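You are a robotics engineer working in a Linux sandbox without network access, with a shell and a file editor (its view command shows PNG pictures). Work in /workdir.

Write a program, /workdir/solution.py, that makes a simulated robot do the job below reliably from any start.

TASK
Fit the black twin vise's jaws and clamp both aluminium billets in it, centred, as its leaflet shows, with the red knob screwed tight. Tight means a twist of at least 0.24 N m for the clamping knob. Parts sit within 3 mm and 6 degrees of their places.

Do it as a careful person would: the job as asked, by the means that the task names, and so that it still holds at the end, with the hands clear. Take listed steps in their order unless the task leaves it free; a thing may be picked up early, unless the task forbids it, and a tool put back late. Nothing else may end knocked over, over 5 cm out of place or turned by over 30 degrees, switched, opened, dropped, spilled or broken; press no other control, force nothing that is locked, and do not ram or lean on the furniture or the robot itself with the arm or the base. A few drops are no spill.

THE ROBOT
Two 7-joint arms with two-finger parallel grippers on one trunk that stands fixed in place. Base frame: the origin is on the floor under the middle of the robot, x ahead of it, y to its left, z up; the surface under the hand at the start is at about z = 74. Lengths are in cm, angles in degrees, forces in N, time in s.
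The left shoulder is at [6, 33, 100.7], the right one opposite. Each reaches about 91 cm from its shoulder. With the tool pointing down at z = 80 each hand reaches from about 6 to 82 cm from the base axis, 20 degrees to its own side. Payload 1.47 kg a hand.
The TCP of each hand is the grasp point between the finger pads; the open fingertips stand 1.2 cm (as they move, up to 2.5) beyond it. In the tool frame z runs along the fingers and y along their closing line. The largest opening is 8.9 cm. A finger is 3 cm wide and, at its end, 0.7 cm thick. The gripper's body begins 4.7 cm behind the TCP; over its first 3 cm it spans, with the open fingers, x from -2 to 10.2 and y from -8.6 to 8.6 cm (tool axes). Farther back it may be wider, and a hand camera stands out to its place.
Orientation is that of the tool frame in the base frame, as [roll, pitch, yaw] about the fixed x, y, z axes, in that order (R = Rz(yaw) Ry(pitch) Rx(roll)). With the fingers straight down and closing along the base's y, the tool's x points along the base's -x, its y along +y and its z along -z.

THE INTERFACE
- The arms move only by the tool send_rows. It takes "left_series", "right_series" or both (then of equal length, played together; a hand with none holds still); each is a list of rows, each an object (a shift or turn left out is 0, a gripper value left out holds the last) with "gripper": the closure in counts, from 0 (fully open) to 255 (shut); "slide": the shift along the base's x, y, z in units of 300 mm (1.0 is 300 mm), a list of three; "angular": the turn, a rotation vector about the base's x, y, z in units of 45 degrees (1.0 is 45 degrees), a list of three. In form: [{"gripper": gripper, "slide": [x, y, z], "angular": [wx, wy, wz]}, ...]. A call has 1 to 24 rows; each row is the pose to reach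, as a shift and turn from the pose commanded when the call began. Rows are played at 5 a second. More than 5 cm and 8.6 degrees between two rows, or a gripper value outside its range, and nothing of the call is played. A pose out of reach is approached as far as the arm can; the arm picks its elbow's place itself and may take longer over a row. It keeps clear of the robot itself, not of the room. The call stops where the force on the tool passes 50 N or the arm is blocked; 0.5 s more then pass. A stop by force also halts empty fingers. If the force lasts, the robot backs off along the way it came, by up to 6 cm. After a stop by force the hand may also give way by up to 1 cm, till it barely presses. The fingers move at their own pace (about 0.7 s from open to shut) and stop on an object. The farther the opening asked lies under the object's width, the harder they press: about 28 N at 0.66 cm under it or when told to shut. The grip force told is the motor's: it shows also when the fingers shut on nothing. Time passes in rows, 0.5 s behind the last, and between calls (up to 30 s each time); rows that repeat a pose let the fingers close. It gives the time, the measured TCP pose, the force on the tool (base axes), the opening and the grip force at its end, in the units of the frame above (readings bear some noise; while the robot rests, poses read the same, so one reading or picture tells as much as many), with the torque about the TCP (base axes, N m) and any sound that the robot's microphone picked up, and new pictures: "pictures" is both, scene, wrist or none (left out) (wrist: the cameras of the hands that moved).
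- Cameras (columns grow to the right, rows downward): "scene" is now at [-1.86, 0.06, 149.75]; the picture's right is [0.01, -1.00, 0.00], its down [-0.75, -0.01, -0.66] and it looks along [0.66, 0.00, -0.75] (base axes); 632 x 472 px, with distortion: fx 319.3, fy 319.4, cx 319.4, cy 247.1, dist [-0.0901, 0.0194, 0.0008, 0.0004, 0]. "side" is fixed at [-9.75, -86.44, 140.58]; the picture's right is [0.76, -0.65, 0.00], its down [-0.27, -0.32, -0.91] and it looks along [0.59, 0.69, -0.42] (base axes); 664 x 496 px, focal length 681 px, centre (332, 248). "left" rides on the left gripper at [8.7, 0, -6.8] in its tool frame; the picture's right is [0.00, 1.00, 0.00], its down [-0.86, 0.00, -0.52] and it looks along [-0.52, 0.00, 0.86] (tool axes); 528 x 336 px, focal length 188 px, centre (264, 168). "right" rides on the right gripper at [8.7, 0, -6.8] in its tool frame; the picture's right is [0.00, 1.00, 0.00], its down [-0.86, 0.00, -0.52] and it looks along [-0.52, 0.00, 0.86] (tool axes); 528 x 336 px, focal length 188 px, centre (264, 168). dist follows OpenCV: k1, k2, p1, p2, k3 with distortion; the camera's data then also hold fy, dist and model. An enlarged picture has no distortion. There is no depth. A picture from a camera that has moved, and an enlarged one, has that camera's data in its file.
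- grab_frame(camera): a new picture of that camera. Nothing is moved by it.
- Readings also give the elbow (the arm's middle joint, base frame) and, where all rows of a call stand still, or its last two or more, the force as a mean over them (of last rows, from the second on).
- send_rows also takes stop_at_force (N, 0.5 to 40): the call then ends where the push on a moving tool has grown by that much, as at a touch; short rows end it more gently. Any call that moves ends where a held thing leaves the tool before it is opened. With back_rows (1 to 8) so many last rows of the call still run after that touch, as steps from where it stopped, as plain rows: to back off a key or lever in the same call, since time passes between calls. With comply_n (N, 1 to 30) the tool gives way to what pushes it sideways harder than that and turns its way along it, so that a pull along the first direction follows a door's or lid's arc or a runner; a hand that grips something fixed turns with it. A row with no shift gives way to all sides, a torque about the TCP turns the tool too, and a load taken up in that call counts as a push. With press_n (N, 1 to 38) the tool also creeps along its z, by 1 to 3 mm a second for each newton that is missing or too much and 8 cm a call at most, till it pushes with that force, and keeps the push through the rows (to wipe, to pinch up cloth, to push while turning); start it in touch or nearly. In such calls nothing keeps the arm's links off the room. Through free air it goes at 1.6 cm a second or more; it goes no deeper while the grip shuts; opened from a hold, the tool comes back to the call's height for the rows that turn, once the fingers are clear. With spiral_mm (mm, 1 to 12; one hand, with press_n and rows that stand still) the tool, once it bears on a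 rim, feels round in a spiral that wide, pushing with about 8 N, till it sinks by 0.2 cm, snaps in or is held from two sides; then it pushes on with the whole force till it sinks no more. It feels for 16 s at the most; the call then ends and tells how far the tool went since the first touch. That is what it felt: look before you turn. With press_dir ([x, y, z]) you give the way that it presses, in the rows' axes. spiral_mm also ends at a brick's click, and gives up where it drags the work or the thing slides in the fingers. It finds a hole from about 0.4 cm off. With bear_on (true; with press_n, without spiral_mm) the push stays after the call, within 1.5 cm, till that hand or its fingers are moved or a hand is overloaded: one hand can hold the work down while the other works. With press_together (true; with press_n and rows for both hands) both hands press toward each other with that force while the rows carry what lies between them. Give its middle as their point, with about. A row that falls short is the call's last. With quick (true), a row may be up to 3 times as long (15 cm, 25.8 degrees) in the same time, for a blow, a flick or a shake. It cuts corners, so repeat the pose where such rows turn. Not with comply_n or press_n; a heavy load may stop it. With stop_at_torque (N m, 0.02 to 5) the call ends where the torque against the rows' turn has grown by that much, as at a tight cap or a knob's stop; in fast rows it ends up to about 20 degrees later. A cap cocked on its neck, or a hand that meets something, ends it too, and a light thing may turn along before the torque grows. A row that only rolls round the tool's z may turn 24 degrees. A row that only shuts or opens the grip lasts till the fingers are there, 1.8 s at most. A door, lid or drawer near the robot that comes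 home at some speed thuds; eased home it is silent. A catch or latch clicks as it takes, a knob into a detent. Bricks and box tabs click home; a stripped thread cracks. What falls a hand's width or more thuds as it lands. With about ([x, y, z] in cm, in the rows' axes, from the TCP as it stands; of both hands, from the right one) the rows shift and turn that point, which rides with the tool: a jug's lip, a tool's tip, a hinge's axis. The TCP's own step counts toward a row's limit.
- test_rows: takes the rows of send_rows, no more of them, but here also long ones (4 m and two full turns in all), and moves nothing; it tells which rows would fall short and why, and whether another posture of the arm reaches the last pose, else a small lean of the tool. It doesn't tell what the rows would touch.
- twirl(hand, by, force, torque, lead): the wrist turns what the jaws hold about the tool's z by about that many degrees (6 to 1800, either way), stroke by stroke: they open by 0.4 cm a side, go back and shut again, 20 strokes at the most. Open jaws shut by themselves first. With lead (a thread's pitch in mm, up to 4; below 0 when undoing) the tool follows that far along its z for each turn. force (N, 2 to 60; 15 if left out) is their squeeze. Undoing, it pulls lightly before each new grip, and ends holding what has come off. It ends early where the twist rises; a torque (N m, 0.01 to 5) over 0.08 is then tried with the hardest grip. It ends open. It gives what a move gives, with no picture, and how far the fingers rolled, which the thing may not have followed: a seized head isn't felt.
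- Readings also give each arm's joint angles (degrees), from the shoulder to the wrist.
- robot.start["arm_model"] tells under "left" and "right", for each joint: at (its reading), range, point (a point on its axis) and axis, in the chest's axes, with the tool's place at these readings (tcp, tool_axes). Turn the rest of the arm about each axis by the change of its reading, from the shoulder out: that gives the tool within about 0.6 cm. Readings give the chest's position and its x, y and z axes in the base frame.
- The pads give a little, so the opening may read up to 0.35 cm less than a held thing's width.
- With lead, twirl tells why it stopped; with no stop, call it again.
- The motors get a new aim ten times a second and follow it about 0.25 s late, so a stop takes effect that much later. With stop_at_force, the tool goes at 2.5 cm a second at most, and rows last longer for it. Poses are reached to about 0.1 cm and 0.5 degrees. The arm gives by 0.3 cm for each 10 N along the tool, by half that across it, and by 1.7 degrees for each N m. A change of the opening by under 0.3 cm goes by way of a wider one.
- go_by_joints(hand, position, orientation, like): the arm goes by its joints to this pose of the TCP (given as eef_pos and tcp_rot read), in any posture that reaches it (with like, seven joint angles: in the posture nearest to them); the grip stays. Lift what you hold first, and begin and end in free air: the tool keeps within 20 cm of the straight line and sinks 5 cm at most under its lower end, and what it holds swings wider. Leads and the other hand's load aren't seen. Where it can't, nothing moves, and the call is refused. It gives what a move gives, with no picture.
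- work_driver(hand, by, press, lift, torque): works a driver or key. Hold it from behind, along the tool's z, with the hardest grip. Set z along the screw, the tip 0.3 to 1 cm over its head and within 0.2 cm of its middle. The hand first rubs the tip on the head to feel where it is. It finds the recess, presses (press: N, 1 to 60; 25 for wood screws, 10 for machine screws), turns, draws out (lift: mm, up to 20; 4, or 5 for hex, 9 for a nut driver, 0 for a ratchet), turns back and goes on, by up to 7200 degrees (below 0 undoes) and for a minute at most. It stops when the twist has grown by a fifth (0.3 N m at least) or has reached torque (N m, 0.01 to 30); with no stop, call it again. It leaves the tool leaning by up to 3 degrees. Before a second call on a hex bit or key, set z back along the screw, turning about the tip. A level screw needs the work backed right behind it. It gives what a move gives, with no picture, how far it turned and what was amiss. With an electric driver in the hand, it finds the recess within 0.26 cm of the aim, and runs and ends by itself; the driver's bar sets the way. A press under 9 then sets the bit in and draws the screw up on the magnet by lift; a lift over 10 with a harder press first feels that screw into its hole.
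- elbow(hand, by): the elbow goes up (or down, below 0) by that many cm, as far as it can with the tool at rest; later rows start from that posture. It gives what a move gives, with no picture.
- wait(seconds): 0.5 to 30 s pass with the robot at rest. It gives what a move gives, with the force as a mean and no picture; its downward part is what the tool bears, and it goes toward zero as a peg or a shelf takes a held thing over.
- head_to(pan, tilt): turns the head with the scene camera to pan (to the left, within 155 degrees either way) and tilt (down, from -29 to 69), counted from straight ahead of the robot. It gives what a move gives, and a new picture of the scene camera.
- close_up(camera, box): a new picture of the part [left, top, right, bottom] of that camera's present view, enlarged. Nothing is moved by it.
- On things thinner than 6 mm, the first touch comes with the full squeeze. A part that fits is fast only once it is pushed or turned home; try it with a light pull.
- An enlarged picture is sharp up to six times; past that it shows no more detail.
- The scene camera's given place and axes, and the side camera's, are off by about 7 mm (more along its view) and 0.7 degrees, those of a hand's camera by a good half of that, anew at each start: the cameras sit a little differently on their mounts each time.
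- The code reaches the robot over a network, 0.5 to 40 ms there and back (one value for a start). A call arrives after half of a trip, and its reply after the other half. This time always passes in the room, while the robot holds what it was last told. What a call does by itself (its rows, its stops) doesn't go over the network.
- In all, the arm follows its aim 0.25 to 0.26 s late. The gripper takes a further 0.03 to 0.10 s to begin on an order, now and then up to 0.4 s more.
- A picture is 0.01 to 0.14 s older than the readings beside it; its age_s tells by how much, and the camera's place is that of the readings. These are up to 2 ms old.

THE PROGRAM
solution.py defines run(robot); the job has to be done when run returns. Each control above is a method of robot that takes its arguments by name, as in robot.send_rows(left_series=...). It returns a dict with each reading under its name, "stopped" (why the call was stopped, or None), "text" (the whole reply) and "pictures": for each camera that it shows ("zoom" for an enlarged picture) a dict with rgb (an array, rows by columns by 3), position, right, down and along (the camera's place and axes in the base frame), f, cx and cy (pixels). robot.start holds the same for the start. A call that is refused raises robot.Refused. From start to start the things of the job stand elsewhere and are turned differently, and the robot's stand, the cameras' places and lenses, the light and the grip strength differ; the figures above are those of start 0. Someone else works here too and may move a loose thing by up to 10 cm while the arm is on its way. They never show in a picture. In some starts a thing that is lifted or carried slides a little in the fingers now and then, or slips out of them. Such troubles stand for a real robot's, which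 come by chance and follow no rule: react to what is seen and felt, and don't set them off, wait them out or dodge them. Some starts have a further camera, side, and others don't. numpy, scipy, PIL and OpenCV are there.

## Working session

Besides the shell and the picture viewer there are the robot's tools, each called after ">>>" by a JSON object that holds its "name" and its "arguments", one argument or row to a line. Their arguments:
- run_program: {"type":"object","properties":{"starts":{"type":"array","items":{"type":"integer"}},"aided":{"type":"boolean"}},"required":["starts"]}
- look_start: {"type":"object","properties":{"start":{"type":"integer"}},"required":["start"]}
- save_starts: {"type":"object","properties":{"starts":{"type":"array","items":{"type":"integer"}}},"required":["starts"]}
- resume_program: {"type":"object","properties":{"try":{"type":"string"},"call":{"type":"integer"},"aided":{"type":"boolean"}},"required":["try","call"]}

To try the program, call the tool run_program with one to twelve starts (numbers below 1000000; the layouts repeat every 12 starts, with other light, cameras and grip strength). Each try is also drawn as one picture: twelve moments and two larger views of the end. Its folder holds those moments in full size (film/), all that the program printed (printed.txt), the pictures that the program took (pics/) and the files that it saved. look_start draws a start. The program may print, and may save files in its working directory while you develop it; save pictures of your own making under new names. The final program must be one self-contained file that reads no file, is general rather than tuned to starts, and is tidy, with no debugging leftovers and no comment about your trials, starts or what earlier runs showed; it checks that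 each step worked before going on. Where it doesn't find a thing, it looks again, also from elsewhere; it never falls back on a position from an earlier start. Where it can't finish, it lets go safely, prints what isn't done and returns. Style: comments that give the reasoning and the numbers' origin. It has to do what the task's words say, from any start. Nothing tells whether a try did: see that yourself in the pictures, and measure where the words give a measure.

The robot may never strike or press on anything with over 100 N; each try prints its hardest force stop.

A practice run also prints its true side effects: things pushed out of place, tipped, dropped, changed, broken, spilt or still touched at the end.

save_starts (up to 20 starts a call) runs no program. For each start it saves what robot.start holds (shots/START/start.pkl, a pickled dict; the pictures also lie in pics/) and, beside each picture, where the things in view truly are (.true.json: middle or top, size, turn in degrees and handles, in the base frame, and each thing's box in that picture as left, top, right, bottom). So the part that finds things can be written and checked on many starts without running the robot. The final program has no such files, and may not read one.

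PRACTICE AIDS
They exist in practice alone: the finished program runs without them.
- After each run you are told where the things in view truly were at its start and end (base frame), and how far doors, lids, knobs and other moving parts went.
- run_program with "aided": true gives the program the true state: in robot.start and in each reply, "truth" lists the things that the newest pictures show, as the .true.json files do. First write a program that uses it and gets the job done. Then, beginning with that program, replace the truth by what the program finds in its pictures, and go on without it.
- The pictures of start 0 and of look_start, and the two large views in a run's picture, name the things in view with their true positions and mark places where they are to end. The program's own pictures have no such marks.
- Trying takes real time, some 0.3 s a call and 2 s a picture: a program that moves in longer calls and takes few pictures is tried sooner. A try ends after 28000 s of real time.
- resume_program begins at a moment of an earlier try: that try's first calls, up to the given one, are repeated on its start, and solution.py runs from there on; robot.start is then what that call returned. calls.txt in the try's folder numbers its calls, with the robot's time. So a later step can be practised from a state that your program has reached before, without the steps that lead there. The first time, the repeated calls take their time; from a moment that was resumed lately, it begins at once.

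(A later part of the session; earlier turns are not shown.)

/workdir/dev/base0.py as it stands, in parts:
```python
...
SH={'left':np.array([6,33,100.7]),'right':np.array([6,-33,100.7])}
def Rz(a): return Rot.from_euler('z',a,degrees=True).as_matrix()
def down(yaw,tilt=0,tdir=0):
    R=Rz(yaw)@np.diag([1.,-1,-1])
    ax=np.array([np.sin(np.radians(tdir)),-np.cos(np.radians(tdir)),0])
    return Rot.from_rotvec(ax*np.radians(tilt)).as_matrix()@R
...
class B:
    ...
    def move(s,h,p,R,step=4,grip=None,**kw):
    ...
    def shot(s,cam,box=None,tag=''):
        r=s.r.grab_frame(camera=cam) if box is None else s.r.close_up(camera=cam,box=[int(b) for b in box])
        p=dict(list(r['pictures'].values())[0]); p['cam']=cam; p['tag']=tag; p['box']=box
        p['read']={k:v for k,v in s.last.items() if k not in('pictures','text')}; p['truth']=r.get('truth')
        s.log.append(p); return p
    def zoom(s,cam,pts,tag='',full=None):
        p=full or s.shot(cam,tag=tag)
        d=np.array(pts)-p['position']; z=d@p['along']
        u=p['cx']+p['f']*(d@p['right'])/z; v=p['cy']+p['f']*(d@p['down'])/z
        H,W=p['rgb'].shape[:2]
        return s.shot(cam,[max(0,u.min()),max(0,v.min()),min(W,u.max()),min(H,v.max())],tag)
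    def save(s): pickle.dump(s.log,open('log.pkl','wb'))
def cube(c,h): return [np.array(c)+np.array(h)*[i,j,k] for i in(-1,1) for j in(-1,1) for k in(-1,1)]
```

View /workdir/v/a.png

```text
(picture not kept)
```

```bash
cd /workdir; head -40 runs/006_start0/printed.txt | cut -c1-110
```

```text
left t 7.2 err [0.12 0.02 0.18] [0.  0.  0.1] [-11.9, -25.1, -16.5, 126.1, -7.0, 78.1, 34.6] [-0.4, -0.1, 0.9]
right t 10.1 err [0.06 0.03 0.12] [-0.1  0.2 -0. ] [37.4, 50.0, -27.6, 54.8, 21.1, 79.7, -75.2] [-0.3, -0.4, 1
repeat
right t 10.8 err [ 0.    0.02 -0.05] [-0.2 -0.1  0.1] [37.9, 49.4, -27.8, 56.1, 20.9, 78.7, -75.3] [0.7, -0.1,
right t 11.6 err [-0.02 -0.13 -0.1 ] [ 0.3 -0.1  0.1] [37.8, 49.0, -27.6, 57.0, 21.2, 78.2, -75.7] [0.7, 0.7, 
right t 12.2 err [-0.01  0.09  0.05] [-0.1 -0.2  0. ] [37.9, 49.4, -27.7, 56.0, 20.9, 78.7, -75.2] [0.6, 0.1, 
right t 13.0 err [ 0.02 -0.04  0.03] [-0.2 -0.1  0. ] [37.8, 49.3, -27.7, 56.1, 20.9, 78.7, -75.3] [-0.7, 0.1,
right t 13.7 err [ 0.02 -0.05 -0.08] [0.3 0.4 0. ] [37.2, 49.7, -27.3, 55.5, 21.3, 79.3, -75.5] [-0.1, -0.7, 0
right t 14.4 err [0.01 0.04 0.06] [-0.2 -0.2  0. ] [37.9, 49.3, -27.7, 56.0, 20.8, 78.7, -75.2] [1.1, -0.7, 0.
right t 15.1 err [-0.03  0.01  0.01] [-0.1 -0.1  0. ] [37.9, 49.3, -27.6, 56.3, 20.8, 78.6, -75.3] [-0.5, -0.6
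right t 15.8 err [-0.07  0.   -0.09] [ 0.4 -0.1 -0. ] [37.8, 48.9, -27.5, 57.0, 21.1, 78.1, -75.5] [-0.1, 0.9,
still
[0, 0, 0] 16.5 [67.94, -5.99, 91.93] [179.9, -0.4, 90.0] [-0.3, -0.5, -0.9] None
[0, 0, 0] 17.2 [67.94, -5.99, 91.92] [179.9, -0.4, 90.0] [0.3, -0.1, 0.8] None
[0, 0, 0] 17.9 [67.94, -5.99, 91.92] [179.9, -0.4, 90.0] [0.7, -0.3, -0.1] None
[0, 0, 0] 18.6 [67.94, -5.99, 91.92] [179.9, -0.4, 90.0] [-0.1, 0.0, -0.1] None
[67.94, -5.99, 91.92] [179.9, -0.4, 90.0]
[0.03, 0, 0] 20.8 [67.94, -5.99, 91.92] [179.9, -0.4, 90.0] [0.0, 1.2, 0.0] None
[0.03, 0, 0] 21.7 [68.02, -6.0, 92.03] [-179.8, -0.4, 90.0] [0.3, -1.0, 0.3] None
[0.03, 0, 0] 22.4 [68.13, -6.02, 91.96] [-179.7, -0.4, 90.0] [0.8, 0.7, -0.4] None
[0.03, 0, 0] 23.1 [68.12, -6.04, 91.97] [-179.7, -0.4, 90.0] [-0.4, 0.3, 0.8] None
[0.03, 0, 0] 23.8 [68.12, -6.04, 91.97] [-179.7, -0.4, 90.0] [-0.1, 0.0, -0.2] None
[0, 0, -0.2] 24.5 [68.19, -5.96, 91.74] [-179.7, -0.4, 90.0] [0.6, 0.0, -0.3] None
[0, 0, -0.2] 25.2 [68.16, -5.96, 91.49] [-179.7, -0.4, 90.0] [0.3, 0.5, 0.5] None
[0, 0, -0.2] 25.9 [68.08, -5.97, 91.3] [-179.7, -0.4, 90.0] [-0.4, -0.3, 0.2] None
[0, 0, -0.2] 26.6 [68.13, -5.96, 91.16] [-179.7, -0.4, 90.0] [0.2, -0.1, -0.2] None
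[0, 0, -0.2] 27.3 [68.09, -5.99, 90.86] [-179.7, -0.4, 90.0] [-0.8, 0.0, 0.2] None
[0, 0, -1] 28.2 [68.14, -5.97, 89.96] [-179.7, -0.4, 90.0] [0.1, -0.2, 0.5] None
[0, 0, -1] 29.1 [68.17, -5.98, 88.96] [-179.7, -0.4, 90.0] [1.1, -0.1, 1.0] None
[0, 0, -1] 30.0 [68.17, -5.99, 87.94] [-179.7, -0.4, 90.0] [-0.2, 0.2, 0.4] None
[0, 0, 1] 30.7 [68.09, -5.98, 88.95] [-179.7, -0.4, 90.0] [0.7, -0.2, -0.3] None
[0, 0, 1] 31.4 [68.18, -6.01, 90.02] [-179.7, -0.4, 90.0] [-0.3, 0.4, -0.2] None
[0, 0, 1] 32.3 [68.09, -5.98, 91.07] [-179.7, -0.4, 90.0] [-0.2, -0.6, 1.2] None
[0, 0, -3] 34.0 [68.24, -5.89, 87.97] [-179.7, -0.4, 90.0] [-0.3, -0.2, 0.0] None
[0, 0, 3] 34.8 [68.15, -5.96, 91.11] [-179.8, -0.4, 90.0] [0.5, 0.4, -0.3] None
[0, 0, -3] 36.5 [68.11, -5.99, 88.0] [-179.7, -0.4, 90.0] [0.2, 0.5, 0.1] None
[0, 0, 3] 37.2 [68.15, -5.99, 90.85] [-179.6, -0.3, 90.0] [0.4, -0.4, -0.8] None
[0, 0, -3] 39.0 [68.19, -6.01, 87.92] [-179.7, -0.4, 90.0] [-0.7, -0.5, -1.4] None
[0, 0, 3] 39.8 [68.17, -5.98, 91.09] [-179.8, -0.4, 90.0] [-0.2, 0.3, 1.3] None
{'stopped': None, 'text': 'right hand would fall short: row 4, 5, 6, 7, 8 (row 4: the arm is stretched; short 
```

```bash
cd /workdir; cat dev/base0.py > solution.py; cat >> solution.py <<'EOF'
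def run(robot):
    b=B(robot)
    park={'left':([36,54,105],down(35)),'right':([36,-54,105],down(-35))}
    for h in park: b.move(h,*park[h])
    b.last=robot.head_to(pan=0,tilt=47)
    f=b.shot('scene',tag='scene')
    for x in (162,267,372):
        for y in (172,250): b.shot('scene',[x,y,x+107,y+80],'tile')
    c=np.array([68,-3,80.])
    for h,sg in (('left',1),('right',-1)):
        a=np.degrees(np.arctan2(*(c-SH[h])[1::-1]))
        b.move(h,[56,sg*38,100],down(0,20,0)); b.shot(h,tag='survey')
        b.move(h,[74,sg*24,100],down(0,25,0)); f=b.shot(h,tag='survey')
        b.move(h,[58,sg*22,100],down(0,25,0)); f=b.shot(h,tag='survey')
        for back,z,psi,tilt in ((4,12,150,10),(8,13,65,0),(7,10,0,20),(5,12,-110,10)):
            b.move(h,c+Rz(a)@[-back,0,z],down(a+psi,tilt,a))
            f=b.shot(h,tag='cal')
            for y in (-9,3):
                b.zoom(h,cube([68,y,80.5],[4.7,6,.7]),'cal',f)
        b.move(h,*park[h])
    b.save()
EOF
```

```text
(no output)
```

>>> {"name": "run_program", "arguments": {
  "starts": [0,1,2,3,4,5,6,7,8,9,10,11],
  "aided": true
}}

```text
start 0: the program ran to its end; ended at 65 s after 59 calls; force stops 0; side effects: none; picture: runs/007_start0/film.png
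truly, at the start (base frame, cm): fixed jaw middle [57.7, 11.4, 75.1], turned -85.0 degrees; sliding jaw middle [67.8, 24.0, 75.1], turned -93.0 degrees; aluminium billet middle [75.0, 15.9, 75.7], turned 1.0 degrees; fixed jaw middle [56.5, -9.0, 75.1], turned 105.0 degrees; sliding jaw middle [56.0, -19.3, 75.1], turned 125.0 degrees; aluminium billet middle [67.0, -20.0, 75.7], turned -29.0 degrees; brass wedge middle [66.6, 15.8, 75.6], turned -74.0 degrees; clamping knob middle [62.7, -30.6, 75.8], turned -90.0 degrees
truly, at the end (base frame, cm): fixed jaw middle [57.7, 11.4, 75.1], turned -85.0 degrees; sliding jaw middle [67.8, 24.0, 75.1], turned -93.0 degrees; aluminium billet middle [75.0, 15.9, 75.7], turned 1.0 degrees; fixed jaw middle [56.5, -9.0, 75.1], turned 105.0 degrees; sliding jaw middle [56.0, -19.3, 75.1], turned 125.0 degrees; aluminium billet middle [67.0, -20.0, 75.7], turned -29.0 degrees; brass wedge middle [66.6, 15.8, 75.6], turned -74.0 degrees; clamping knob middle [62.7, -30.6, 75.8], turned -90.0 degrees; collet chuck middle [67.5, 69.5, 80.9], turned -50.0 degrees; gold collet middle [64.9, 37.0, 76.0], turned -90.0 degrees
left t 6.4 err [ 0.03  0.06 -0.01] [-0.28  0.05  0.2 ] [-6.1, -24.0, -23.8, 124.5, -9.5, 78.0, 9.2] [-0.6, -0.3, 0.6]
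right t 13.2 err [ 0.16  0.07 -0.04] [ 0.08 -0.06 -0.  ] [-7.7, -23.9, -22.2, 124.7, -8.9, 77.7, 8.7] [-0.1, 0.0, -0.1]
left t 16.2 err [ 0.03 -0.19 -0.05] [ 0.19 -0.   -0.03] [9.8, -8.6, -15.4, 127.3, -0.7, 40.9, -5.4] [-0.1, 0.4, -0.1]
left t 18.7 err [-0.1   0.35  0.12] [-0.09  0.1   0.16] [18.1, 24.3, -12.3, 88.8, 2.4, 42.7, 6.7] [-1.2, 0.1, 0.2]
left t 21.0 err [-0.05 -0.13 -0.01] [-0.09 -0.1   0.06] [25.3, -5.1, -11.5, 126.0, -11.7, 35.0, 21.8] [0.2, 0.1, -0.6]
left t 25.1 err [ 0.08  0.05 -0.08] [ 0.06  0.19 -0.2 ] [38.7, 36.7, -12.2, 76.9, 8.8, 57.4, 145.0] [-0.6, -0.2, 0.6]
left t 28.0 err [ 0.07 -0.05  0.06] [-0.22 -0.03  0.04] [28.6, 35.3, 2.2, 73.8, -1.2, 70.8, 65.7] [-0.1, -0.6, 0.2]
left t 30.7 err [ 0.02 -0.05 -0.05] [ 0.08 -0.05 -0.02] [18.7, 25.6, 12.9, 101.9, -9.8, 33.4, 6.4] [0.1, -0.6, 0.0]
left t 34.4 err [0.05 0.05 0.05] [-0.06  0.09 -0.14] [6.8, 37.9, 32.6, 80.0, -23.0, 58.4, -97.6] [-0.9, 1.2, -0.2]
left t 39.8 err [-0.15 -0.05 -0.03] [-0.08 -0.06  0.1 ] [-42.1, -22.4, 5.8, 125.3, 2.3, 77.0, -2.2] [0.0, 0.0, 0.9]
right t 41.7 err [ 0.05 -0.23  0.12] [ 0.09  0.1  -0.07] [8.0, -8.4, -14.2, 126.8, 0.3, 41.5, -6.6] [0.8, -0.4, 0.7]
right t 44.1 err [-0.1   0.05  0.  ] [-0.09  0.   -0.14] [14.8, 24.2, -7.7, 88.8, -0.9, 42.6, 9.1] [1.0, 0.1, 0.1]
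right t 45.8 err [-0.13  0.01 -0.11] [-0.09 -0.4   0.26] [20.1, -5.2, -6.6, 126.5, -11.2, 34.4, 21.0] [0.1, 0.4, 0.7]
right t 52.5 err [0.08 0.1  0.12] [ 0.03 -0.35 -0.03] [16.1, 30.1, 12.5, 87.2, -8.1, 53.2, -145.2] [0.2, 0.5, 0.8]
right t 55.5 err [ 0.02 -0.04 -0.15] [ 0.   -0.   -0.32] [27.8, 28.8, -2.6, 84.4, 1.3, 66.8, -65.5] [-0.8, -0.3, -0.4]
right t 58.2 err [-0.01  0.01  0.01] [ 0.17 -0.14  0.11] [36.5, 20.3, -11.4, 109.7, 7.6, 30.3, -5.3] [-0.2, 1.0, 0.3]
right t 61.9 err [ 0.03 -0.06  0.05] [ 0.   -0.09  0.09] [50.8, 31.2, -31.6, 89.9, 19.9, 54.0, 98.0] [-0.3, -0.1, -0.7]
right t 65.5 err [-0.11  0.33  0.04] [0.14 0.02 0.1 ] [33.6, -41.1, -49.5, 123.4, -29.9, 86.7, 29.0] [1.5, -0.2, 0.7]

start 1: the program ran to its end; ended at 66 s after 59 calls; force stops 0; side effects: none; picture: runs/007_start1/film.png
truly, at the start (base frame, cm): fixed jaw middle [55.8, 5.5, 75.1], turned -106.0 degrees; sliding jaw middle [55.8, 15.3, 75.1], turned -102.0 degrees; aluminium billet middle [75.3, 16.5, 75.7], turned 30.0 degrees; fixed jaw middle [62.5, -20.5, 75.1], turned 89.0 degrees; sliding jaw middle [74.4, -23.3, 75.1], turned 88.0 degrees; aluminium billet middle [80.0, -11.2, 75.7], turned 5.0 degrees; brass wedge middle [66.4, 14.2, 75.6], turned -112.0 degrees; clamping knob middle [81.2, -29.6, 75.8], turned -76.0 degrees; twist drill middle [64.9, 31.0, 79.2], turned -90.0 degrees; gold collet middle [64.9, 37.0, 76.0], turned -90.0 degrees; ruby stylus middle [71.1, 31.0, 78.6], turned -90.0 degrees
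truly, at the end (base frame, cm): fixed jaw middle [55.8, 5.5, 75.1], turned -106.0 degrees; sliding jaw middle [55.8, 15.3, 75.1], turned -102.0 degrees; aluminium billet middle [75.3, 16.5, 75.7], turned 30.0 degrees; fixed jaw middle [62.5, -20.5, 75.1], turned 89.0 degrees; sliding jaw middle [74.4, -23.3, 75.1], turned 88.0 degrees; aluminium billet middle [80.0, -11.2, 75.7], turned 5.0 degrees; brass wedge middle [66.4, 14.2, 75.6], turned -112.0 degrees; clamping knob middle [81.2, -29.6, 75.8], turned -76.0 degrees; collet chuck middle [67.5, 69.5, 80.9], turned -50.0 degrees; gold collet middle [64.9, 37.0, 76.0], turned -90.0 degrees
left t 6.5 err [ 0.07  0.05 -0.12] [-0.06  0.08 -0.1 ] [-20.2, -22.3, -12.2, 124.9, -4.7, 77.0, 4.3] [-0.5, -0.4, -0.2]
right t 12.9 err [0.2  0.08 0.04] [-0.05  0.28 -0.1 ] [-5.0, -24.0, -24.2, 124.3, -10.0, 78.2, 9.9] [0.5, 0.6, 0.5]
left t 16.1 err [-0.11  0.26 -0.11] [0.19 0.1  0.27] [-4.5, -8.3, -2.0, 127.5, 2.5, 41.1, -7.9] [-0.2, 0.0, 0.5]
left t 18.6 err [-0.11  0.16 -0.01] [-0.   0.1 -0. ] [5.5, 23.9, 3.4, 88.9, -7.1, 42.7, 12.4] [-0.3, 0.6, -0.2]
left t 20.9 err [ 0.1  -0.41  0.36] [-0.09 -0.3  -0.04] [8.6, -4.9, 5.1, 125.4, -9.2, 35.1, 20.1] [0.9, -0.4, 0.2]
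left t 25.0 err [ 0.1   0.03 -0.08] [-0.02  0.14 -0.2 ] [29.1, 36.2, 1.3, 77.0, -0.8, 57.0, 150.2] [0.0, -0.1, -0.5]
left t 28.2 err [0.03 0.01 0.03] [-0.25 -0.17  0.04] [19.8, 35.9, 15.0, 74.1, -9.2, 70.9, 69.9] [0.2, 0.6, -0.5]
left t 31.7 err [ 0.01 -0.05 -0.07] [ 0.13  0.04 -0.02] [6.3, 27.8, 27.1, 101.3, -20.9, 35.0, 13.6] [0.5, 0.4, -0.2]
left t 35.3 err [-0.19 -0.13  0.13] [-0.19  0.24  0.16] [-1.8, 42.3, 46.7, 79.6, -34.2, 61.7, -91.6] [0.7, -0.4, -0.8]
left t 40.7 err [ 0.18  0.28 -0.11] [-0.28  0.05  0.1 ] [-64.7, -23.5, 24.2, 124.2, 9.8, 77.9, -9.3] [-0.5, -0.3, 0.8]
right t 42.6 err [-0.01 -0.21 -0.06] [ 0.19  0.1  -0.03] [10.7, -8.5, -16.9, 127.1, -0.2, 41.2, -6.2] [1.1, -0.3, 0.3]
right t 44.4 err [-0.03  0.28  0.09] [-0.09  0.2   0.16] [19.4, 24.8, -13.2, 88.2, 2.7, 43.0, 6.8] [0.6, -0.1, 0.4]
right t 46.1 err [ 0.   -0.2  -0.09] [-0.09 -0.5   0.06] [26.2, -5.2, -12.8, 126.5, -12.2, 34.3, 21.7] [0.5, -0.2, 0.8]
right t 52.3 err [-0.12 -0.01  0.08] [-0.13  0.06 -0.16] [19.5, 29.7, 8.1, 87.3, -5.2, 53.4, -146.7] [-0.2, 0.1, -0.3]
right t 55.3 err [0.05 0.16 0.01] [ 0.1  -0.2   0.08] [29.1, 28.9, -4.2, 84.0, 2.2, 67.0, -66.2] [0.8, 0.2, 0.2]
right t 58.1 err [-0.03 -0.22 -0.02] [ 0.04  0.57 -0.02] [39.6, 20.7, -15.0, 109.2, 10.1, 31.6, -7.1] [-0.1, 0.5, 0.0]
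right t 61.8 err [ 0.1   0.12 -0.12] [-0.34  0.27  0.12] [53.2, 32.8, -35.0, 88.8, 22.3, 55.3, 96.9] [0.4, 0.2, 0.5]
right t 66.1 err [-0.11 -0.01  0.15] [ 0.36 -0.01 -0.1 ] [37.0, -43.4, -51.3, 122.4, -32.1, 88.5, 31.0] [0.3, 0.8, 1.0]

start 2: the program ran to its end; ended at 64 s after 58 calls; force stops 0; side effects: none; picture: runs/007_start2/film.png
truly, at the start (base frame, cm): fixed jaw middle [60.6, 11.2, 75.1], turned -68.0 degrees; sliding jaw middle [59.9, 22.2, 75.1], turned -97.0 degrees; aluminium billet middle [70.4, 13.5, 75.7], turned -9.0 degrees; fixed jaw middle [58.6, -20.7, 75.1], turned 102.0 degrees; sliding jaw middle [72.8, -21.5, 75.1], turned 90.0 degrees; aluminium billet middle [76.0, -14.9, 75.7], turned -2.0 degrees; brass wedge middle [78.9, 26.1, 75.6], turned -78.0 degrees; clamping knob middle [70.2, -30.7, 75.8], turned -122.0 degrees
truly, at the end (base frame, cm): fixed jaw middle [60.6, 11.2, 75.1], turned -68.0 degrees; sliding jaw middle [59.9, 22.2, 75.1], turned -97.0 degrees; aluminium billet middle [70.4, 13.5, 75.7], turned -9.0 degrees; fixed jaw middle [58.6, -20.7, 75.1], turned 102.0 degrees; sliding jaw middle [72.8, -21.5, 75.1], turned 90.0 degrees; aluminium billet middle [76.0, -14.9, 75.7], turned -2.0 degrees; brass wedge middle [78.9, 26.1, 75.6], turned -78.0 degrees; clamping knob middle [70.2, -30.7, 75.8], turned -122.0 degrees; collet chuck middle [67.5, 69.5, 80.9], turned -50.0 degrees; gold collet middle [64.9, 37.0, 76.0], turned -90.0 degrees
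left t 6.5 err [-0.06 -0.01 -0.05] [0.08 0.06 0.2 ] [-6.3, -24.4, -23.4, 124.9, -9.7, 77.9, 9.4] [-0.4, 0.3, -0.6]
right t 10.8 err [ 0.02  0.03 -0.06] [-0.2  -0.11  0.4 ] [-26.6, -22.3, -6.9, 125.2, -2.8, 76.8, 2.3] [-0.4, -0.9, -0.3]
left t 13.9 err [ 0.16  0.05 -0.09] [-0.09  0.2  -0.13] [9.7, -8.0, -15.7, 126.7, 0.1, 41.3, -6.3] [0.3, 0.2, 1.3]
left t 16.0 err [-0.11  0.08 -0.08] [ 0.18 -0.1   0.08] [18.4, 24.3, -12.2, 89.1, 1.9, 42.2, 7.2] [0.0, -0.6, 0.5]
left t 17.7 err [ 0.03 -0.13  0.23] [ 0.09 -0.2   0.04] [25.4, -5.1, -11.6, 125.6, -12.1, 35.4, 22.1] [0.2, 0.5, 0.4]
left t 22.0 err [-0.03  0.08  0.01] [ 0.08 -0.25 -0.04] [39.0, 36.1, -12.4, 77.9, 8.6, 56.7, 145.3] [0.1, -0.4, 0.3]
left t 24.9 err [ 0.06 -0.08 -0.05] [0.   0.   0.04] [28.7, 35.6, 2.1, 73.5, -1.3, 71.0, 65.7] [1.1, 0.8, 0.6]
left t 27.7 err [-0.07 -0.05  0.03] [-0.03  0.13  0.01] [18.6, 25.5, 13.0, 101.9, -9.5, 33.5, 6.3] [-0.3, 0.7, -0.5]
left t 31.3 err [ 0.06  0.02 -0.13] [-0.07 -0.06 -0.24] [6.8, 37.8, 32.5, 80.4, -23.2, 58.0, -97.6] [0.9, -0.4, 0.2]
left t 36.7 err [-0.05  0.03  0.18] [-0.08 -0.06  0.4 ] [-41.7, -22.1, 5.4, 124.7, 2.2, 77.4, -1.7] [0.1, -1.1, 0.7]
right t 38.6 err [ 0.09 -0.01  0.05] [-0.09  0.3  -0.03] [-10.6, -7.9, 4.1, 126.7, 4.0, 41.6, -8.9] [0.0, -0.3, 0.5]
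right t 41.1 err [-0.08 -0.22  0.2 ] [ 0.18 -0.   -0.12] [0.9, 24.1, 8.8, 88.6, -10.2, 43.1, 14.3] [0.0, 0.7, 0.6]
right t 43.4 err [ 0.28  0.06 -0.11] [ 0.18 -0.   -0.12] [2.4, -4.3, 10.8, 125.5, -8.2, 34.7, 19.3] [0.2, 0.1, -0.2]
right t 49.6 err [-0.23  0.15 -0.08] [0.26 0.03 0.2 ] [0.6, 33.4, 32.9, 87.2, -21.5, 55.1, -137.6] [-0.6, 0.5, -0.8]
right t 52.8 err [-0.04  0.05 -0.01] [-0.1   0.3   0.18] [11.6, 30.2, 18.9, 83.5, -10.0, 68.2, -59.1] [-0.2, 0.1, 1.2]
right t 55.7 err [ 0.06 -0.    0.02] [ 0.08  0.04 -0.39] [18.3, 20.3, 8.1, 109.4, -5.3, 30.7, 4.0] [0.7, 0.5, -0.5]
right t 59.3 err [ 0.   -0.05 -0.01] [ 0.02 -0.19 -0.21] [34.3, 27.8, -10.5, 90.7, 6.2, 51.9, 106.4] [0.4, -0.1, -0.2]
right t 63.6 err [ 0.02 -0.02  0.12] [-0.08  0.06  0.2 ] [13.4, -29.5, -38.2, 124.0, -18.1, 80.4, 17.0] [0.0, -0.8, 0.4]

start 3: the program ran to its end; ended at 69 s after 59 calls; force stops 0; side effects: none; picture: runs/007_start3/film.png
truly, at the start (base frame, cm): fixed jaw middle [57.7, 2.7, 75.1], turned -116.0 degrees; sliding jaw middle [53.1, 15.4, 75.1], turned -72.0 degrees; aluminium billet middle [78.7, 13.8, 75.7], turned -27.0 degrees; fixed jaw middle [61.9, -21.9, 75.1], turned 97.0 degrees; sliding jaw middle [57.3, -30.2, 75.1], turned 99.0 degrees; aluminium billet middle [75.5, -21.1, 75.7], turned -22.0 degrees; brass wedge middle [68.4, 12.2, 75.6], turned -99.0 degrees; clamping knob middle [76.8, -30.4, 75.8], turned -109.0 degrees; twist drill middle [64.9, 31.0, 79.2], turned -90.0 degrees
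truly, at the end (base frame, cm): fixed jaw middle [57.7, 2.7, 75.1], turned -116.0 degrees; sliding jaw middle [53.1, 15.4, 75.1], turned -72.0 degrees; aluminium billet middle [78.7, 13.8, 75.7], turned -27.0 degrees; fixed jaw middle [61.9, -21.9, 75.1], turned 97.0 degrees; sliding jaw middle [57.3, -30.2, 75.1], turned 99.0 degrees; aluminium billet middle [75.5, -21.1, 75.7], turned -22.0 degrees; brass wedge middle [68.4, 12.2, 75.6], turned -99.0 degrees; clamping knob middle [76.8, -30.4, 75.8], turned -109.0 degrees; collet chuck middle [67.5, 69.5, 80.9], turned -50.0 degrees; gold collet middle [64.9, 37.0, 76.0], turned -90.0 degrees
left t 6.5 err [0.06 0.11 0.02] [-0.28  0.05  0.2 ] [-12.7, -23.0, -18.6, 124.4, -7.0, 77.7, 6.9] [0.3, 0.9, -0.1]
right t 13.0 err [ 0.17 -0.09 -0.03] [ 0.22 -0.03 -0.4 ] [11.2, -28.2, -36.9, 124.0, -16.5, 79.7, 16.2] [0.4, 1.1, 0.4]
left t 16.8 err [-0.07 -0.01 -0.05] [ 0.09 -0.2  -0.07] [3.2, -8.6, -9.2, 127.6, 1.0, 40.8, -6.9] [-0.1, 0.5, 0.5]
left t 19.3 err [0.13 0.04 0.22] [-0.09  0.2   0.16] [11.0, 24.5, -3.3, 87.7, -3.1, 43.4, 10.2] [0.1, -0.3, 0.6]
left t 21.7 err [-0.11  0.08 -0.03] [ 0.  -0.   0.1] [15.5, -5.1, -2.1, 126.1, -10.1, 35.0, 20.6] [0.0, 0.1, 0.2]
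left t 26.6 err [ 0.05 -0.11 -0.05] [ 0.1   0.33 -0.51] [34.4, 36.5, -6.0, 76.5, 4.5, 57.5, 147.2] [0.8, -0.1, 0.9]
left t 30.5 err [-0.06 -0.06 -0.09] [-0.38 -0.15  0.34] [24.7, 35.1, 7.9, 74.7, -4.6, 70.2, 67.9] [-0.4, 0.7, -0.6]
left t 33.5 err [ 0.   -0.04  0.04] [ 0.16 -0.1  -0.39] [13.8, 26.2, 18.4, 101.8, -13.9, 33.8, 8.7] [-0.5, -0.9, -0.7]
left t 37.1 err [-0.03  0.07 -0.12] [-0.14  0.02  0.26] [3.4, 39.0, 37.5, 80.6, -26.9, 58.7, -95.2] [0.2, -0.1, -0.3]
left t 42.6 err [-0.01 -0.11  0.04] [-0.14  0.02  0.2 ] [-50.2, -22.7, 12.6, 124.9, 5.1, 77.5, -4.5] [0.3, 0.4, 0.4]
right t 44.5 err [-0.11  0.09 -0.03] [-0.19 -0.    0.23] [30.9, -10.5, -35.6, 127.5, -6.7, 41.2, -1.4] [0.8, 0.2, 0.0]
right t 47.1 err [-0.03 -0.04  0.04] [-0.  -0.1 -0.2] [33.1, 27.1, -30.8, 88.4, 14.5, 43.4, -0.1] [0.2, -0.5, 0.5]
right t 49.5 err [-0.03  0.15  0.07] [-0.  -0.  -0.2] [47.6, -5.8, -33.3, 125.5, -15.6, 35.9, 24.8] [0.1, 0.0, 0.2]
right t 55.6 err [ 0.04 -0.05 -0.08] [-0.34 -0.12  0.31] [33.2, 30.1, -9.3, 87.2, 5.5, 53.2, -153.6] [0.8, -0.1, 0.4]
right t 58.7 err [ 0.05 -0.14 -0.03] [ 0.2  -0.2  -0.12] [43.7, 30.5, -23.7, 84.3, 12.9, 67.7, -72.7] [0.5, 0.0, -0.3]
right t 61.6 err [-0.03  0.02  0.02] [0.08 0.04 0.01] [57.5, 23.9, -34.4, 108.7, 23.7, 32.9, -15.9] [0.8, -1.4, 0.2]
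right t 65.3 err [0.09 0.02 0.04] [ 0.2  -0.07 -0.01] [65.4, 39.4, -53.2, 88.4, 37.1, 59.5, 88.7] [0.3, -0.2, -0.1]
right t 69.0 err [-0.03 -0.05  0.09] [ 0.11 -0.2   0.2 ] [49.0, -54.8, -53.8, 121.2, -41.6, 96.4, 39.8] [0.7, 0.4, -0.7]

start 4: the program ran to its end; ended at 67 s after 59 calls; force stops 0; side effects: none; picture: runs/007_start4/film.png
truly, at the start (base frame, cm): fixed jaw middle [56.7, 11.5, 75.1], turned -87.0 degrees; sliding jaw middle [70.0, 22.7, 75.1], turned -59.0 degrees; aluminium billet middle [75.2, 14.2, 75.7], turned 19.0 degrees; fixed jaw middle [57.3, -16.3, 75.1], turned 64.0 degrees; sliding jaw middle [69.3, -21.7, 75.1], turned 116.0 degrees; aluminium billet middle [78.8, -20.9, 75.7], turned 34.0 degrees; brass wedge middle [66.1, 11.6, 75.6], turned -83.0 degrees; clamping knob middle [71.6, -30.4, 75.8], turned -93.0 degrees; twist drill middle [64.9, 31.0, 79.2], turned -90.0 degrees; gold collet middle [64.9, 37.0, 76.0], turned -90.0 degrees; ruby stylus middle [71.1, 31.0, 78.6], turned -90.0 degrees; collet nut middle [71.1, 36.8, 77.1], turned -90.0 degrees; touch probe middle [77.3, 34.0, 77.5], turned -90.0 degrees
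truly, at the end (base frame, cm): fixed jaw middle [56.7, 11.5, 75.1], turned -87.0 degrees; sliding jaw middle [70.0, 22.7, 75.1], turned -59.0 degrees; aluminium billet middle [75.2, 14.2, 75.7], turned 19.0 degrees; fixed jaw middle [57.3, -16.3, 75.1], turned 64.0 degrees; sliding jaw middle [69.3, -21.7, 75.1], turned 116.0 degrees; aluminium billet middle [78.8, -20.9, 75.7], turned 34.0 degrees; brass wedge middle [66.1, 11.6, 75.6], turned -83.0 degrees; clamping knob middle [71.6, -30.4, 75.8], turned -93.0 degrees; collet chuck middle [67.5, 69.5, 80.9], turned -50.0 degrees; gold collet middle [64.9, 37.0, 76.0], turned -90.0 degrees
left t 6.5 err [-0.05  0.02  0.  ] [-0.16 -0.12  0.2 ] [5.2, -27.0, -32.4, 124.6, -14.2, 79.0, 13.6] [-0.2, -0.2, -0.5]
right t 13.0 err [-0.02 -0.04 -0.05] [ 0.25  0.19 -0.2 ] [9.9, -28.0, -35.9, 124.2, -16.1, 79.8, 15.5] [0.9, -0.3, 0.4]
left t 16.4 err [ 0.1  -0.05  0.03] [0.  0.3 0. ] [22.2, -9.0, -27.4, 126.8, -3.4, 41.6, -3.5] [-1.3, 0.2, 1.1]
left t 19.0 err [-0.15 -0.09 -0.13] [ 0.09 -0.2   0.24] [27.2, 25.4, -22.9, 89.2, 8.7, 42.3, 3.5] [-0.2, -0.2, -0.4]
left t 21.1 err [ 0.15 -0.06  0.05] [-0.  -0.1 -0.3] [37.8, -5.1, -23.9, 125.5, -13.3, 35.3, 22.5] [-0.6, 0.2, 0.3]
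left t 26.1 err [-0.04  0.16  0.07] [-0.21  0.27  0.27] [47.3, 38.0, -24.8, 77.2, 18.3, 58.6, 140.3] [-0.3, 0.4, 0.1]
left t 29.2 err [-0.01  0.13  0.  ] [-0.27 -0.31 -0.06] [36.8, 35.0, -9.8, 74.8, 6.1, 70.2, 61.6] [-0.3, 0.0, 0.2]
left t 32.2 err [-0.09 -0.07 -0.11] [ 0.38 -0.1  -0.22] [28.9, 25.0, 1.6, 102.2, -1.7, 32.9, 1.1] [0.7, -0.2, 0.1]
left t 35.8 err [ 0.15 -0.    0.04] [0.01 0.15 0.07] [14.0, 35.8, 22.2, 80.1, -15.4, 57.0, -101.5] [0.2, -0.8, -0.7]
left t 42.1 err [-0.06 -0.08  0.09] [ 0.08  0.06 -0.1 ] [-28.6, -22.3, -5.3, 125.0, -2.1, 77.2, 1.9] [0.1, 0.4, -0.2]
right t 44.0 err [ 0.03 -0.05  0.07] [-0.09 -0.1   0.07] [27.4, -9.9, -32.6, 127.2, -5.2, 41.2, -2.5] [0.5, 0.6, 1.3]
right t 45.8 err [-0.09  0.09  0.02] [ 0.18 -0.   -0.02] [31.1, 26.5, -28.1, 88.6, 12.7, 43.2, 1.0] [-0.6, -0.2, 0.4]
right t 47.6 err [-0.04  0.1  -0.17] [-0.27 -0.3   0.07] [44.3, -5.6, -30.1, 126.1, -15.5, 35.0, 24.4] [-0.6, -0.5, 1.0]
right t 53.7 err [ 0.18 -0.02  0.17] [ 0.14 -0.26 -0.02] [31.5, 29.9, -7.4, 87.0, 4.7, 53.2, -152.8] [0.1, -0.3, 1.1]
right t 56.8 err [-0.11  0.01 -0.02] [-0.1   0.2  -0.12] [42.0, 30.3, -21.2, 83.9, 11.3, 68.1, -71.6] [-0.8, 0.2, 0.1]
right t 59.7 err [ 0.04 -0.19 -0.03] [ 0.21 -0.23 -0.19] [55.0, 23.1, -31.6, 109.3, 21.7, 31.8, -14.6] [-0.1, 0.2, 0.2]
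right t 63.5 err [0.06 0.2  0.01] [ 0.02 -0.19  0.39] [63.4, 37.8, -49.7, 88.6, 34.0, 58.2, 90.2] [-0.2, 0.2, 0.3]
right t 67.2 err [-0.14 -0.09 -0.22] [ 0.08 -0.06 -0.1 ] [46.8, -53.0, -53.9, 122.0, -40.2, 94.6, 38.5] [-0.3, -0.3, -0.7]

start 5: the program ran to its end; ended at 65 s after 59 calls; force stops 0; side effects: none; picture: runs/007_start5/film.png
truly, at the start (base frame, cm): fixed jaw middle [64.2, 14.6, 75.1], turned -85.0 degrees; sliding jaw middle [53.0, 9.9, 75.1], turned -80.0 degrees; aluminium billet middle [74.0, 13.6, 75.7], turned 25.0 degrees; fixed jaw middle [62.8, -16.5, 75.1], turned 54.0 degrees; sliding jaw middle [54.6, -29.0, 75.1], turned 116.0 degrees; aluminium billet middle [79.2, -17.9, 75.7], turned 4.0 degrees; brass wedge middle [74.6, 25.0, 75.6], turned -88.0 degrees; clamping knob middle [72.7, -28.5, 75.8], turned -66.0 degrees; twist drill middle [64.9, 31.0, 79.2], turned -90.0 degrees; gold collet middle [64.9, 37.0, 76.0], turned -90.0 degrees; ruby stylus middle [71.1, 31.0, 78.6], turned -90.0 degrees; collet nut middle [71.1, 36.8, 77.1], turned -90.0 degrees
truly, at the end (base frame, cm): fixed jaw middle [64.2, 14.6, 75.1], turned -85.0 degrees; sliding jaw middle [53.0, 9.9, 75.1], turned -80.0 degrees; aluminium billet middle [74.0, 13.6, 75.7], turned 25.0 degrees; fixed jaw middle [62.8, -16.5, 75.1], turned 54.0 degrees; sliding jaw middle [54.6, -29.0, 75.1], turned 116.0 degrees; aluminium billet middle [79.2, -17.9, 75.7], turned 4.0 degrees; brass wedge middle [74.6, 25.0, 75.6], turned -88.0 degrees; clamping knob middle [72.7, -28.5, 75.8], turned -66.0 degrees; collet chuck middle [67.5, 69.5, 80.9], turned -50.0 degrees; gold collet middle [64.9, 37.0, 76.0], turned -90.0 degrees
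left t 6.5 err [ 0.   -0.09 -0.05] [-0.22 -0.03 -0.1 ] [4.8, -26.9, -32.0, 124.7, -13.9, 78.9, 13.3] [0.7, -0.3, -0.2]
right t 12.9 err [-0.09  0.06 -0.03] [-0.12 -0.16 -0.3 ] [-7.6, -24.6, -22.4, 125.3, -9.3, 77.6, 9.1] [0.3, 0.1, 0.2]
left t 16.2 err [-0.35 -0.01  0.24] [0.19 0.2  0.47] [21.3, -10.0, -26.5, 127.5, -4.4, 41.8, -2.3] [0.7, 0.5, 0.1]
left t 18.0 err [ 0.44  0.44 -0.25] [ 0.  -0.2  0. ] [26.2, 26.6, -22.7, 87.9, 9.7, 42.5, 2.2] [-0.2, 0.2, 0.5]
left t 19.7 err [ 0.14 -0.29  0.01] [-0.09 -0.3  -0.14] [37.7, -5.1, -23.6, 125.6, -13.6, 35.0, 23.1] [0.4, 0.2, 0.7]
left t 24.0 err [-0.13  0.03 -0.01] [-0.07  0.23  0.19] [45.7, 37.5, -22.1, 77.4, 16.1, 58.1, 141.6] [0.0, -0.9, 0.1]
left t 27.0 err [-0.12 -0.09  0.23] [-0.28  0.05 -0.16] [36.7, 35.2, -9.4, 74.0, 6.0, 71.1, 61.6] [-0.7, 0.3, 0.5]
left t 29.9 err [ 0.07  0.03 -0.1 ] [ 0.21 -0.01 -0.09] [28.5, 25.2, 1.8, 101.8, -1.7, 33.1, 1.0] [0.7, 0.3, 0.1]
left t 33.5 err [-0.05 -0.03 -0.03] [0.3  0.13 0.08] [14.0, 35.7, 22.4, 80.3, -15.8, 57.1, -101.1] [-0.2, 0.4, 0.5]
left t 39.0 err [0.02 0.07 0.09] [ 0.01 -0.36  0.3 ] [-29.0, -22.2, -5.1, 125.0, -1.8, 76.8, 2.0] [-0.2, 0.6, 0.3]
right t 40.9 err [ 0.4  -0.19 -0.04] [0.19 0.6  0.17] [8.5, -7.4, -14.6, 125.9, 0.7, 41.9, -7.0] [-0.1, 0.5, 0.5]
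right t 43.4 err [-0.14 -0.03  0.18] [-0.09 -0.1  -0.04] [15.3, 23.9, -8.4, 89.0, -0.3, 42.5, 8.6] [-0.2, 0.7, 0.1]
right t 45.5 err [-0.06  0.11 -0.09] [-0.09 -0.1  -0.04] [21.2, -5.0, -7.4, 126.0, -11.3, 34.9, 21.6] [0.6, 0.6, 0.8]
right t 51.6 err [-0.08  0.19  0.1 ] [ 0.26  0.03 -0.  ] [16.4, 30.1, 12.2, 87.2, -7.5, 53.4, -145.5] [-0.3, -0.4, 0.4]
right t 54.7 err [-0.07 -0.13  0.01] [-0.2   0.2  -0.02] [28.0, 28.8, -3.0, 84.1, 1.5, 67.4, -65.9] [0.8, -0.7, -0.5]
right t 57.5 err [ 0.12 -0.    0.  ] [ 0.43 -0.24  0.08] [36.6, 20.4, -11.6, 109.7, 8.3, 30.1, -5.9] [0.1, -0.2, 0.4]
right t 61.3 err [ 0.01 -0.   -0.07] [ 0.26  0.34 -0.08] [50.8, 31.5, -31.7, 89.6, 20.5, 54.4, 97.8] [-0.7, -0.5, -0.4]
right t 65.0 err [ 0.22 -0.17 -0.29] [ 0.16 -0.47  0.4 ] [34.2, -41.0, -50.7, 123.3, -30.4, 85.7, 28.5] [-0.3, -0.1, 0.2]

start 6: the program ran to its end; ended at 65 s after 59 calls; force stops 0; side effects: none; picture: runs/007_start6/film.png
truly, at the start (base frame, cm): fixed jaw middle [55.0, 8.3, 75.1], turned -87.0 degrees; sliding jaw middle [54.1, 21.2, 75.1], turned -61.0 degrees; aluminium billet middle [73.5, 12.5, 75.7], turned 24.0 degrees; fixed jaw middle [55.0, -13.2, 75.1], turned 128.0 degrees; sliding jaw middle [72.9, -20.9, 75.1], turned 59.0 degrees; aluminium billet middle [82.4, -13.9, 75.7], turned -5.0 degrees; brass wedge middle [75.5, 24.8, 75.6], turned -78.0 degrees; clamping knob middle [63.1, -23.7, 75.8], turned -82.0 degrees
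truly, at the end (base frame, cm): fixed jaw middle [55.0, 8.3, 75.1], turned -87.0 degrees; sliding jaw middle [54.1, 21.2, 75.1], turned -61.0 degrees; aluminium billet middle [73.5, 12.5, 75.7], turned 24.0 degrees; fixed jaw middle [55.0, -13.2, 75.1], turned 128.0 degrees; sliding jaw middle [72.9, -20.9, 75.1], turned 59.0 degrees; aluminium billet middle [82.4, -13.9, 75.7], turned -5.0 degrees; brass wedge middle [75.5, 24.8, 75.6], turned -78.0 degrees; clamping knob middle [63.1, -23.7, 75.8], turned -82.0 degrees; collet chuck middle [67.5, 69.5, 80.9], turned -50.0 degrees; gold collet middle [64.9, 37.0, 76.0], turned -90.0 degrees
left t 6.5 err [ 0.09 -0.08  0.03] [-0.03  0.22 -0.  ] [-6.6, -24.0, -23.1, 124.5, -9.4, 78.2, 9.2] [0.7, -0.8, -0.6]
right t 13.0 err [-0.09 -0.02  0.01] [ 0.06  0.08 -0.  ] [10.4, -28.6, -36.1, 124.4, -16.6, 79.8, 15.8] [-0.9, -0.6, 0.2]
left t 16.8 err [-0.4   0.15  0.38] [ 0.09 -0.1  -0.07] [9.2, -9.6, -15.2, 127.7, -0.6, 41.6, -5.9] [0.2, -0.1, 0.1]
left t 18.7 err [ 0.48 -0.12 -0.42] [-0.   0.3  0.1] [15.5, 25.7, -8.8, 87.1, 0.4, 43.0, 8.3] [0.1, 0.3, -1.1]
left t 21.0 err [ 0.18 -0.04 -0.11] [ 0.  -0.1  0.2] [21.9, -4.5, -8.3, 125.6, -11.1, 34.9, 21.4] [-0.2, 0.3, -0.1]
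left t 25.1 err [-0.25  0.08  0.24] [ 0.2   0.16 -0.18] [39.2, 35.8, -12.6, 77.8, 8.8, 57.4, 145.1] [0.7, -0.1, 0.3]
left t 28.2 err [-0.13 -0.04 -0.2 ] [-0.02 -0.14  0.04] [29.0, 35.0, 1.8, 74.7, -1.2, 70.2, 65.8] [-0.1, -1.1, -0.4]
left t 31.0 err [0.05 0.02 0.07] [-0.01  0.35  0.07] [18.8, 25.7, 12.7, 101.5, -9.0, 33.9, 5.9] [0.0, 0.9, 0.1]
left t 34.5 err [ 0.01 -0.05 -0.05] [-0.06  0.09 -0.54] [7.0, 37.8, 32.4, 80.2, -22.9, 58.2, -98.0] [0.6, 0.1, 0.6]
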